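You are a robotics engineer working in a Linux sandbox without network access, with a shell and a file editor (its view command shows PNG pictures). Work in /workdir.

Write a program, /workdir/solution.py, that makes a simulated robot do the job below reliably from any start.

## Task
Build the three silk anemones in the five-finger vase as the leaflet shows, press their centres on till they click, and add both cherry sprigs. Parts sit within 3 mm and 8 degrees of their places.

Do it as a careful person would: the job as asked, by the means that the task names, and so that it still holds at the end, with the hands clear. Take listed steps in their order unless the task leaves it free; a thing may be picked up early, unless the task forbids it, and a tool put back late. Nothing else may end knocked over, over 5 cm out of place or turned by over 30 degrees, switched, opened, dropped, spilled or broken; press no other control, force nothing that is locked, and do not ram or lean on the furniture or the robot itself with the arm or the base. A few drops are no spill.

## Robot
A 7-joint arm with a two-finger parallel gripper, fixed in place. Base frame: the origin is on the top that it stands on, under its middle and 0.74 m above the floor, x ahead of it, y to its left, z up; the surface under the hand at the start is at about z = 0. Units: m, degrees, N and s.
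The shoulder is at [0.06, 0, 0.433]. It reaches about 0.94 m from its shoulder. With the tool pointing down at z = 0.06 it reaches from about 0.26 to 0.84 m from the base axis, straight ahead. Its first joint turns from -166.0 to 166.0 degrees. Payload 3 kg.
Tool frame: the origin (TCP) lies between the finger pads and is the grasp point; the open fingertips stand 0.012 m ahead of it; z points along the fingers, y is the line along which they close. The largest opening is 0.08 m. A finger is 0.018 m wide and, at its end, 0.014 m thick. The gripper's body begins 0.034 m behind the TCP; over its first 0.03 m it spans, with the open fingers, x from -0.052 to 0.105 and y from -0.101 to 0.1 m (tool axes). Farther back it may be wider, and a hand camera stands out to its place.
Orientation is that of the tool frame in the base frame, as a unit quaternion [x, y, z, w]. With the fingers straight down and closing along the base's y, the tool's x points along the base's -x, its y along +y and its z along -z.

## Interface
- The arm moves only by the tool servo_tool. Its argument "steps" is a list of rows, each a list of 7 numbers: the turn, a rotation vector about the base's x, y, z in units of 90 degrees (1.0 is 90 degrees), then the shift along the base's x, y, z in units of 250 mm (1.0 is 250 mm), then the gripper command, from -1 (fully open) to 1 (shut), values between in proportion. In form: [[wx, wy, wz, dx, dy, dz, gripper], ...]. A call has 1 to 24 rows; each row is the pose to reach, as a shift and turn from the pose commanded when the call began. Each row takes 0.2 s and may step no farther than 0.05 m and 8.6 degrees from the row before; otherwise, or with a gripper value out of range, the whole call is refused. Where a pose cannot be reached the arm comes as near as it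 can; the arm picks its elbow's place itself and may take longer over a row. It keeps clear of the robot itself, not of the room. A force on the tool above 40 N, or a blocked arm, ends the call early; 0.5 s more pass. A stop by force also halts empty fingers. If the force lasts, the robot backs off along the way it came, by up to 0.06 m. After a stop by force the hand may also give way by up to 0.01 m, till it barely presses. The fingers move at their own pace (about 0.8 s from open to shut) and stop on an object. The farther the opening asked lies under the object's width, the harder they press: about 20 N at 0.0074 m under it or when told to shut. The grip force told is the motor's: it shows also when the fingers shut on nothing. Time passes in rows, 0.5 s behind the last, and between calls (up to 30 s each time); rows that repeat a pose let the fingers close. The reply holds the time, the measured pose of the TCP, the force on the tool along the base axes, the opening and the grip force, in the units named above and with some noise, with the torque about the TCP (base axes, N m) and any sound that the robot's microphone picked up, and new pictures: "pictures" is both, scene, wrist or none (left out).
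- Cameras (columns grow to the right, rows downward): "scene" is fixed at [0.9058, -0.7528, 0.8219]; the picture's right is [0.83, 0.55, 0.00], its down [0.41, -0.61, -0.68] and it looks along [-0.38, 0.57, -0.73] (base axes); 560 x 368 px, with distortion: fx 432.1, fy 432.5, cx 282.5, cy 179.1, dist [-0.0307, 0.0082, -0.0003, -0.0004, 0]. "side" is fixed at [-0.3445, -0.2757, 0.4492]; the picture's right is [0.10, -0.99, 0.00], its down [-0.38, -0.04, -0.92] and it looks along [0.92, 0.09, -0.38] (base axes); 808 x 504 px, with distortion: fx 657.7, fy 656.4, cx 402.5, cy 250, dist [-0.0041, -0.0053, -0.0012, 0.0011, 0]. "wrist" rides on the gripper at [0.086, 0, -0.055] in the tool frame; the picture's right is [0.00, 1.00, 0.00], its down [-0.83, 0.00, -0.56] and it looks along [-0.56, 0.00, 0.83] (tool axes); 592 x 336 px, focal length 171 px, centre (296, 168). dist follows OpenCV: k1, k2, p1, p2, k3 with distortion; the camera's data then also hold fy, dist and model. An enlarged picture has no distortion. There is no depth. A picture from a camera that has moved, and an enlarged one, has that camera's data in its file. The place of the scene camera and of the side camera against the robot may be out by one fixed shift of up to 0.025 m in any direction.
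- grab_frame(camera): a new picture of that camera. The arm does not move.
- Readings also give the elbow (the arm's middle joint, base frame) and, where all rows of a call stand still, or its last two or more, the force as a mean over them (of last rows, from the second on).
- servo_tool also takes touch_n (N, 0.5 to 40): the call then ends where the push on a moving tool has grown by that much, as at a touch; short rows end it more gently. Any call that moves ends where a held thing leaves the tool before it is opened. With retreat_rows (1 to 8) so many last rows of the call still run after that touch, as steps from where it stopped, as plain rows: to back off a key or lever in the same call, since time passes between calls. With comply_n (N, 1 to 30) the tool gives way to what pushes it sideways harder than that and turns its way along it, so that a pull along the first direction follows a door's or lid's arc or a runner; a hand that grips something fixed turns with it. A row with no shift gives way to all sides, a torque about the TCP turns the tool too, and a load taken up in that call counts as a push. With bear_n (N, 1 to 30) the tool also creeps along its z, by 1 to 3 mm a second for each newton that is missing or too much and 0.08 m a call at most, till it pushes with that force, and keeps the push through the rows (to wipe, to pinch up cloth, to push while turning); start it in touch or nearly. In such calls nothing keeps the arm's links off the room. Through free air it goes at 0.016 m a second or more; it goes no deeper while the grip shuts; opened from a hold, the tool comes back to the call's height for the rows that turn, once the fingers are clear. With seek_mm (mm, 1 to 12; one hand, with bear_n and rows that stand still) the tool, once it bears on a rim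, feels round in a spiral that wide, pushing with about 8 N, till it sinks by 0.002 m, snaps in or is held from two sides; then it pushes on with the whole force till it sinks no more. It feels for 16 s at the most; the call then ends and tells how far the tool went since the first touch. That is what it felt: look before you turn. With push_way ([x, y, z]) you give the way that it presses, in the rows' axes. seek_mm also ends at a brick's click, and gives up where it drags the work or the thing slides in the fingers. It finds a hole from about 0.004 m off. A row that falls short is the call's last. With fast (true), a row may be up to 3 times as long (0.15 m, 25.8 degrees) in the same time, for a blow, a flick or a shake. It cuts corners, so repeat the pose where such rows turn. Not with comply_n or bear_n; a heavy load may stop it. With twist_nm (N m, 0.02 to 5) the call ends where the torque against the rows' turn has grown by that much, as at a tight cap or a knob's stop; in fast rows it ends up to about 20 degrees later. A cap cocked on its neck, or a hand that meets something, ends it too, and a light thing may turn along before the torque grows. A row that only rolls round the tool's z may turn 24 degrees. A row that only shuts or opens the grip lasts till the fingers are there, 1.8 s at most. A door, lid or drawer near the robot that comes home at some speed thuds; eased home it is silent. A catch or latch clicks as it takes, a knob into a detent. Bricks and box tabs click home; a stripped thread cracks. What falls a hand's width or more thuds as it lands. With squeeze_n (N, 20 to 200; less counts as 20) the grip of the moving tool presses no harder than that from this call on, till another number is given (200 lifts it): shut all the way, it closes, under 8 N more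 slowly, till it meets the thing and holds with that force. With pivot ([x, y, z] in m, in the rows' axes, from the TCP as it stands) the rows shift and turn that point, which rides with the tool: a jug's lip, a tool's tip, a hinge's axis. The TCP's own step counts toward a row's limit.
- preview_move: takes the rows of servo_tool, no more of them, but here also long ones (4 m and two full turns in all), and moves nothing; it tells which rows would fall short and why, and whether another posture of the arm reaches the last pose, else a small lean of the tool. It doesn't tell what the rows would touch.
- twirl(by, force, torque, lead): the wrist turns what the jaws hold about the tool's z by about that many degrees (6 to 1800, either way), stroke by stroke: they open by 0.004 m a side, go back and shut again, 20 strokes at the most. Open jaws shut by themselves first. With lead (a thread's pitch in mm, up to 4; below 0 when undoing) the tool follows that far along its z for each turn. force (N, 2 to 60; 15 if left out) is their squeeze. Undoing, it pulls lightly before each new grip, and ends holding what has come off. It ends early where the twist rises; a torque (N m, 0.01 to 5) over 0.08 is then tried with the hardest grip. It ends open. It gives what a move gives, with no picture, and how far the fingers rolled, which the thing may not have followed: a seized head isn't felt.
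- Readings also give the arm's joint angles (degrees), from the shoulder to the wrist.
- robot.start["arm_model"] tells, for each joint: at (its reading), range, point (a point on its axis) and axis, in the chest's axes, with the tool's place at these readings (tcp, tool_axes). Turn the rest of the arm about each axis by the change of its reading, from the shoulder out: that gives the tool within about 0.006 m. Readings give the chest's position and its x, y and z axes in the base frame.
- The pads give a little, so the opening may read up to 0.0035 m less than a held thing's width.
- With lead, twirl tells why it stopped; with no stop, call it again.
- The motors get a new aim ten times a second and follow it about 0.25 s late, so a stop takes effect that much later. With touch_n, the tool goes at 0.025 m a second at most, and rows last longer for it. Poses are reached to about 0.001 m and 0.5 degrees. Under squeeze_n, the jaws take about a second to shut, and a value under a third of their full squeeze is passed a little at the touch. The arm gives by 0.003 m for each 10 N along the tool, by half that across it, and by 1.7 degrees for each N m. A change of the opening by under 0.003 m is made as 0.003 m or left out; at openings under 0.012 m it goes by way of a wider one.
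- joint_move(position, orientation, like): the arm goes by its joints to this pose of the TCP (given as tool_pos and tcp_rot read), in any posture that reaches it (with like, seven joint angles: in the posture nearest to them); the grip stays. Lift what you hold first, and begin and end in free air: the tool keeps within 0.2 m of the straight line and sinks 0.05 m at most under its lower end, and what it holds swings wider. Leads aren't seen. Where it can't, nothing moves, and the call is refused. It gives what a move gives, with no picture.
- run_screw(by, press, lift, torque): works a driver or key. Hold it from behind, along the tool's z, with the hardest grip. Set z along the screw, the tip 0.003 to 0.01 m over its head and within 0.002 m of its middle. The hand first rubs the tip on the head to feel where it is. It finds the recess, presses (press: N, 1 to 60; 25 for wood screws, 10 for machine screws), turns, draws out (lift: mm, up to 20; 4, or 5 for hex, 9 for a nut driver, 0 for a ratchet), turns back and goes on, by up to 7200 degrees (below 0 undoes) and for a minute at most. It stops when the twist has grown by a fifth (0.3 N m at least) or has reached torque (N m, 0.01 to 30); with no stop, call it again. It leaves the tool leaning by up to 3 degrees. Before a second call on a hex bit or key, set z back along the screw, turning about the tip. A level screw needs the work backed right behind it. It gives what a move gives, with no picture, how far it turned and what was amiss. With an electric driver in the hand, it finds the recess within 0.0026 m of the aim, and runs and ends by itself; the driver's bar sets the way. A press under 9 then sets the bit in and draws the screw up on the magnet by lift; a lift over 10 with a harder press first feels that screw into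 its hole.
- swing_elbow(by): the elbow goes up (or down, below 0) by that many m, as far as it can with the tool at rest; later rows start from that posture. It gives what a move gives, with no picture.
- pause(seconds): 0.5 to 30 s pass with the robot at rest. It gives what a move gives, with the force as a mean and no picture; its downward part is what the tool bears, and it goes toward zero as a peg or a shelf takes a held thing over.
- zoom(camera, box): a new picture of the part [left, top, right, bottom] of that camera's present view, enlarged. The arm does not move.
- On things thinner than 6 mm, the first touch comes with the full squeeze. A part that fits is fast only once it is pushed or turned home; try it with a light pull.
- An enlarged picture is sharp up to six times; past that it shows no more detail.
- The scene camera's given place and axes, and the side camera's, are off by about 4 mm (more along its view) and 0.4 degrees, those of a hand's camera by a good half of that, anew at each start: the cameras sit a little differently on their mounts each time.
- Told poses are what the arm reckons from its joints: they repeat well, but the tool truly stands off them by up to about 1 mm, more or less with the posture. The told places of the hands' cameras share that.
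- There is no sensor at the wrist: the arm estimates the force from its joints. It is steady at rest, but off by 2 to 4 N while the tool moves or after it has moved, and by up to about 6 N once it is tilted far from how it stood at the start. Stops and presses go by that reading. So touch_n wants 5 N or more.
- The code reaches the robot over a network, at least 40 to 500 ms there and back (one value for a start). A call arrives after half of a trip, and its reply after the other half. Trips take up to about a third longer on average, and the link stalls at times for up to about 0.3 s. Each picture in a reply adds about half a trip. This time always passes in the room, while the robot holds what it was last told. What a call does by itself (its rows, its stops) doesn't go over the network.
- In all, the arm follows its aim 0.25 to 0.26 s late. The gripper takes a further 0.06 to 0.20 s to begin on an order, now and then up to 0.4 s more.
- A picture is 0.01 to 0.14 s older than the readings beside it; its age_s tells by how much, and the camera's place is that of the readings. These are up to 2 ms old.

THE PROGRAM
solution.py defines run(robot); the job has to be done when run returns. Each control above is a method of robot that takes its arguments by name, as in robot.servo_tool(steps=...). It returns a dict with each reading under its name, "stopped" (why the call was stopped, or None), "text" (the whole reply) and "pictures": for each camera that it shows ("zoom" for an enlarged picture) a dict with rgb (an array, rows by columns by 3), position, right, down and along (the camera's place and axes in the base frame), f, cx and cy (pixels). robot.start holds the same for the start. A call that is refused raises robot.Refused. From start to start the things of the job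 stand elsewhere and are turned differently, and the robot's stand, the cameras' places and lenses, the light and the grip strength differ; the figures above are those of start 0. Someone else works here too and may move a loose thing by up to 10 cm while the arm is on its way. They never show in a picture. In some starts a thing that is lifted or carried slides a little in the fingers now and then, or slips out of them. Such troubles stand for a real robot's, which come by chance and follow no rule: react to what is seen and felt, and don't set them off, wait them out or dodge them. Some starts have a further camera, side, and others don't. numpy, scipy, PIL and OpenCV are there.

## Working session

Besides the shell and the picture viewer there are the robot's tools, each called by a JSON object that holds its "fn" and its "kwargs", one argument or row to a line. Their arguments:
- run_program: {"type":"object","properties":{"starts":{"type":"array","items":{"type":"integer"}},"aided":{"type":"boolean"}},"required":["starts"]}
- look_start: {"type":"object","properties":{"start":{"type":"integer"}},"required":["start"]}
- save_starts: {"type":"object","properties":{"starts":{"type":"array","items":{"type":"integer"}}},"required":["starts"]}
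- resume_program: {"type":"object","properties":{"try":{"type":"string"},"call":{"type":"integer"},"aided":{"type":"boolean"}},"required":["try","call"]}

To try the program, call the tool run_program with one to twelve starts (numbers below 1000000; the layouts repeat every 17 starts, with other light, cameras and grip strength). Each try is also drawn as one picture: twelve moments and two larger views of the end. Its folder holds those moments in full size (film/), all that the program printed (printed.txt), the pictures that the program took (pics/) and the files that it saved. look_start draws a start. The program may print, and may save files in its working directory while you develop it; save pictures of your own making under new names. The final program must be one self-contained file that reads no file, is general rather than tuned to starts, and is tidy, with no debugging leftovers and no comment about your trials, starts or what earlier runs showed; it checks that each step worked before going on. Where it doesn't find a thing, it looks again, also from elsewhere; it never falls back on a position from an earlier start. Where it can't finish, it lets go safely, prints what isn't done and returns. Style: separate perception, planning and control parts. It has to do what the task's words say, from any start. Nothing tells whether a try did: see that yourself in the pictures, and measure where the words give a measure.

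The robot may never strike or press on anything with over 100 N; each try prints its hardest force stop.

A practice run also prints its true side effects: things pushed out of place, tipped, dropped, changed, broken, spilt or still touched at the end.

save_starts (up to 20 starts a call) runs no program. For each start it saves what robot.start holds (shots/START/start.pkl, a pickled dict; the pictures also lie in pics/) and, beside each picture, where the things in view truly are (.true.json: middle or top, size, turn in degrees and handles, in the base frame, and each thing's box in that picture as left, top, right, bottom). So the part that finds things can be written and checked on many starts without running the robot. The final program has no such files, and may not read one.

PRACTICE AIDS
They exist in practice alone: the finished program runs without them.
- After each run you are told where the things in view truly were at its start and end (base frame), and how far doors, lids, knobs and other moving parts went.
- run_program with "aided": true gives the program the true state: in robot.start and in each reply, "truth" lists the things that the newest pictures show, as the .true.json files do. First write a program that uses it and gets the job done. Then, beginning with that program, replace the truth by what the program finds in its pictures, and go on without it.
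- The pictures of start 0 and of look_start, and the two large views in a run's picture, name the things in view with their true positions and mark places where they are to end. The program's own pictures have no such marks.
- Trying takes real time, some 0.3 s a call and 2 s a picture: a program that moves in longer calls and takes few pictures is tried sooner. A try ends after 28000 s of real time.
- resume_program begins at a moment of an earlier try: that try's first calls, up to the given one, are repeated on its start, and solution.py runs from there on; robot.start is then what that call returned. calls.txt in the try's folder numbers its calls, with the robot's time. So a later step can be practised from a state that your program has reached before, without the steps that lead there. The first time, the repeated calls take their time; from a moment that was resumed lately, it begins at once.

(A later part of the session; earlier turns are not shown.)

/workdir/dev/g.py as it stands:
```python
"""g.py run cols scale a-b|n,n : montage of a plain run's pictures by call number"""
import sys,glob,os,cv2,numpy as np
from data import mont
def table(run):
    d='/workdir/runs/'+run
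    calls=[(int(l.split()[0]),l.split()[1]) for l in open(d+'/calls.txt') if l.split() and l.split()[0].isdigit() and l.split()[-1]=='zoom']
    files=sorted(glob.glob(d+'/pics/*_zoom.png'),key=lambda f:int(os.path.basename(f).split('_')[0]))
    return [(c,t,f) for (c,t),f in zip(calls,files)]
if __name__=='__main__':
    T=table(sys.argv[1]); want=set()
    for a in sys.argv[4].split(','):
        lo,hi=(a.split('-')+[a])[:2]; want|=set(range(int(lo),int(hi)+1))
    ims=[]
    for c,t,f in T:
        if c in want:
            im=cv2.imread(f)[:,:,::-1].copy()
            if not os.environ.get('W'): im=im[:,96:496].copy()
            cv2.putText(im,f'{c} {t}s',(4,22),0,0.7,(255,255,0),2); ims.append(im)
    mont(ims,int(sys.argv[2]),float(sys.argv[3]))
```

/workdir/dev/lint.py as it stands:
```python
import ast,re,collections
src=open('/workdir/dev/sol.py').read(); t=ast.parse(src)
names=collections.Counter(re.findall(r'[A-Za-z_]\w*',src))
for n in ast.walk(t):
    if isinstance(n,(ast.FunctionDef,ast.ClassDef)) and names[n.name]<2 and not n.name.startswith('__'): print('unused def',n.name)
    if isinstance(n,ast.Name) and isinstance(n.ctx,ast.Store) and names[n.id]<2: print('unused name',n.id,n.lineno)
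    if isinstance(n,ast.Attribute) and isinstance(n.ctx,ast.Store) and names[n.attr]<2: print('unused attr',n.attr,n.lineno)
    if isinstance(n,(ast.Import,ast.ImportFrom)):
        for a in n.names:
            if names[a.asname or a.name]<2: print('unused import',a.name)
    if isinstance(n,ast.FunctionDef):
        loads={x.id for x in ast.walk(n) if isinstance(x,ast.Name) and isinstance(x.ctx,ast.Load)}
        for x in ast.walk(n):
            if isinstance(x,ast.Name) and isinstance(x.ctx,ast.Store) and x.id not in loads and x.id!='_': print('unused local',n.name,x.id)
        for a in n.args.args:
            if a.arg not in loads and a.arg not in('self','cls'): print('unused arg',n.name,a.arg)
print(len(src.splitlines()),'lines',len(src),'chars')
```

View /workdir/dev/m.png

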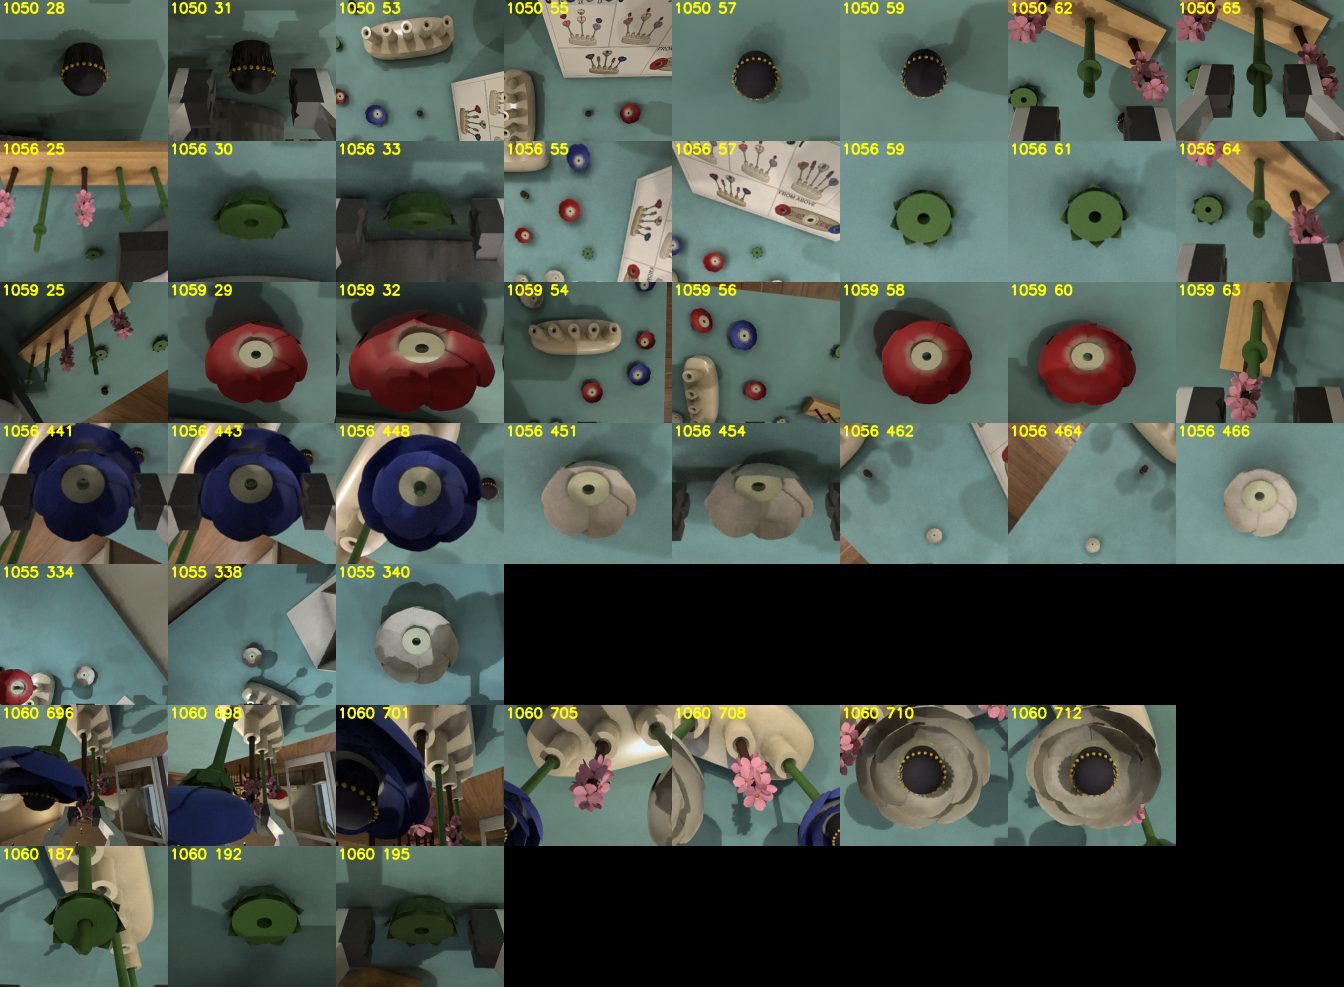

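```bash
cd /workdir; p(){ awk -v a=$2 -v b=$3 '$1>=a&&$1<=b{printf "%s:%s ", $1, substr($4,1,1)}' runs/105_start$1/calls.txt; echo; }; echo 1055; p 1055 285 340; echo 1056; p 1056 450 466; echo "1056 planned set-down"; p 1056 30 57
python3 dev/lint.py; grep -nE "open\(|pickle|truth|print\(|TODO|debug|trial|start [0-9]|^import|^from" solution.py; sed -n 1,28p solution.py; cmp solution.py dev/final_e.py && echo unchanged
```

```text
1055
285:z 286:s 287:z 288:s 289:s 290:s 291:s 292:z 293:s 294:j 295:j 296:z 297:s 298:s 299:z 300:s 301:s 302:s 303:j 304:j 305:j 306:j 307:j 308:j 309:j 310:j 311:j 312:j 313:j 314:j 315:j 316:j 317:j 318:j 319:j 320:j 321:j 322:j 323:j 324:s 325:s 326:s 327:s 328:s 329:s 330:s 331:s 332:j 333:j 334:z 335:j 336:j 337:j 338:z 339:j 340:z 
1056
450:j 451:z 452:s 453:s 454:z 455:s 456:s 457:s 458:j 459:j 460:s 461:j 462:z 463:j 464:z 465:j 466:z 
1056 planned set-down
30:z 31:s 32:s 33:z 34:s 35:s 36:s 37:j 38:j 39:j 40:j 41:j 42:j 43:j 44:j 45:j 46:j 47:j 48:j 49:j 50:s 51:s 52:s 53:s 54:j 55:z 56:j 57:z 
2991 lines 149079 chars
2:from contextlib import suppress
3:from dataclasses import dataclass, field, replace
4:from functools import cached_property
5:from itertools import chain, product
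7:import cv2
8:import numpy as np
9:from scipy import ndimage
10:from scipy.optimize import minimize
11:from scipy.sparse.csgraph import dijkstra
12:from scipy.spatial import cKDTree
13:from scipy.spatial.distance import cdist
14:from scipy.spatial.transform import Rotation
2229:    def ease_open(self, opening, dwell):
2315:        self.arm.ease_open(open_width(kind), 14 if kind in RINGS else 1)
2971:            return print(f"Nothing is done: {trouble}.")
2979:                print(f"Not done: the {step}: {trouble}.")
2985:            print("Not done: the middle flower leans in its tube.")
2987:            print("Done: three anemones and two sprigs stand in the vase.")
"""Builds three silk anemones and two cherry sprigs in a five-finger vase."""
from contextlib import suppress
from dataclasses import dataclass, field, replace
from functools import cached_property
from itertools import chain, product

import cv2
import numpy as np
from scipy import ndimage
from scipy.optimize import minimize
from scipy.sparse.csgraph import dijkstra
from scipy.spatial import cKDTree
from scipy.spatial.distance import cdist
from scipy.spatial.transform import Rotation

# ======================================================================================
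# Geometry
# ======================================================================================

UP = np.array([0.0, 0.0, 1.0])


def unit(v):
    v = np.asarray(v, float)
    return v / np.maximum(np.linalg.norm(v, axis=-1, keepdims=True), 1e-12)


def turn(rotvec):
unchanged
```

```bash
cd /workdir/dev; python3 g.py 105_start1055 5 0.6 262-340
```

```text
(no output)
```

View /workdir/dev/m.png

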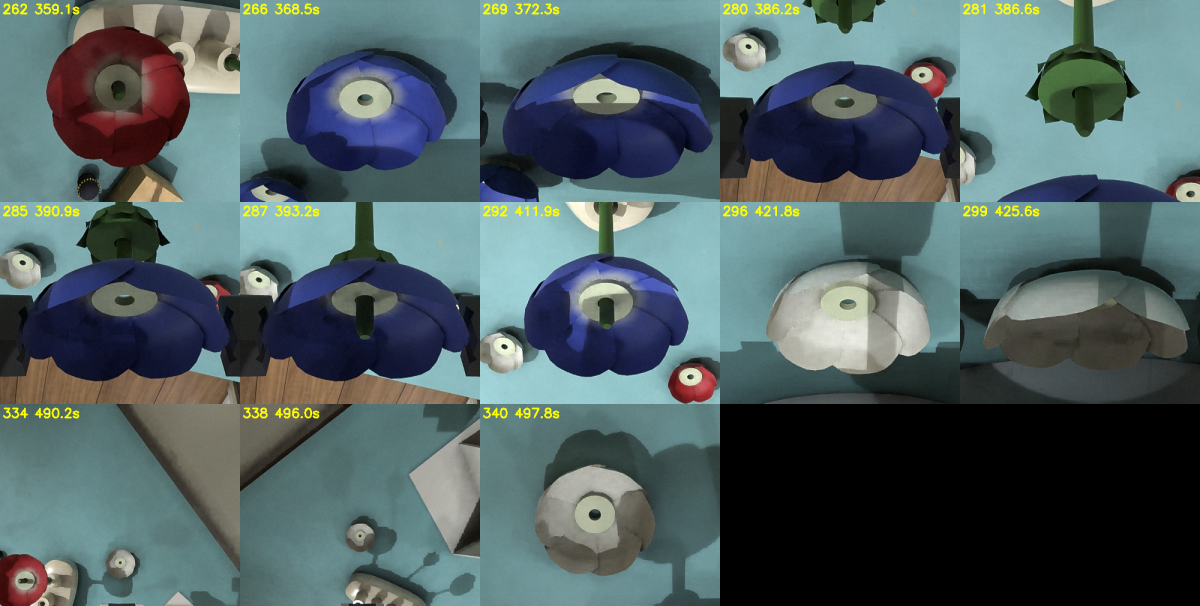

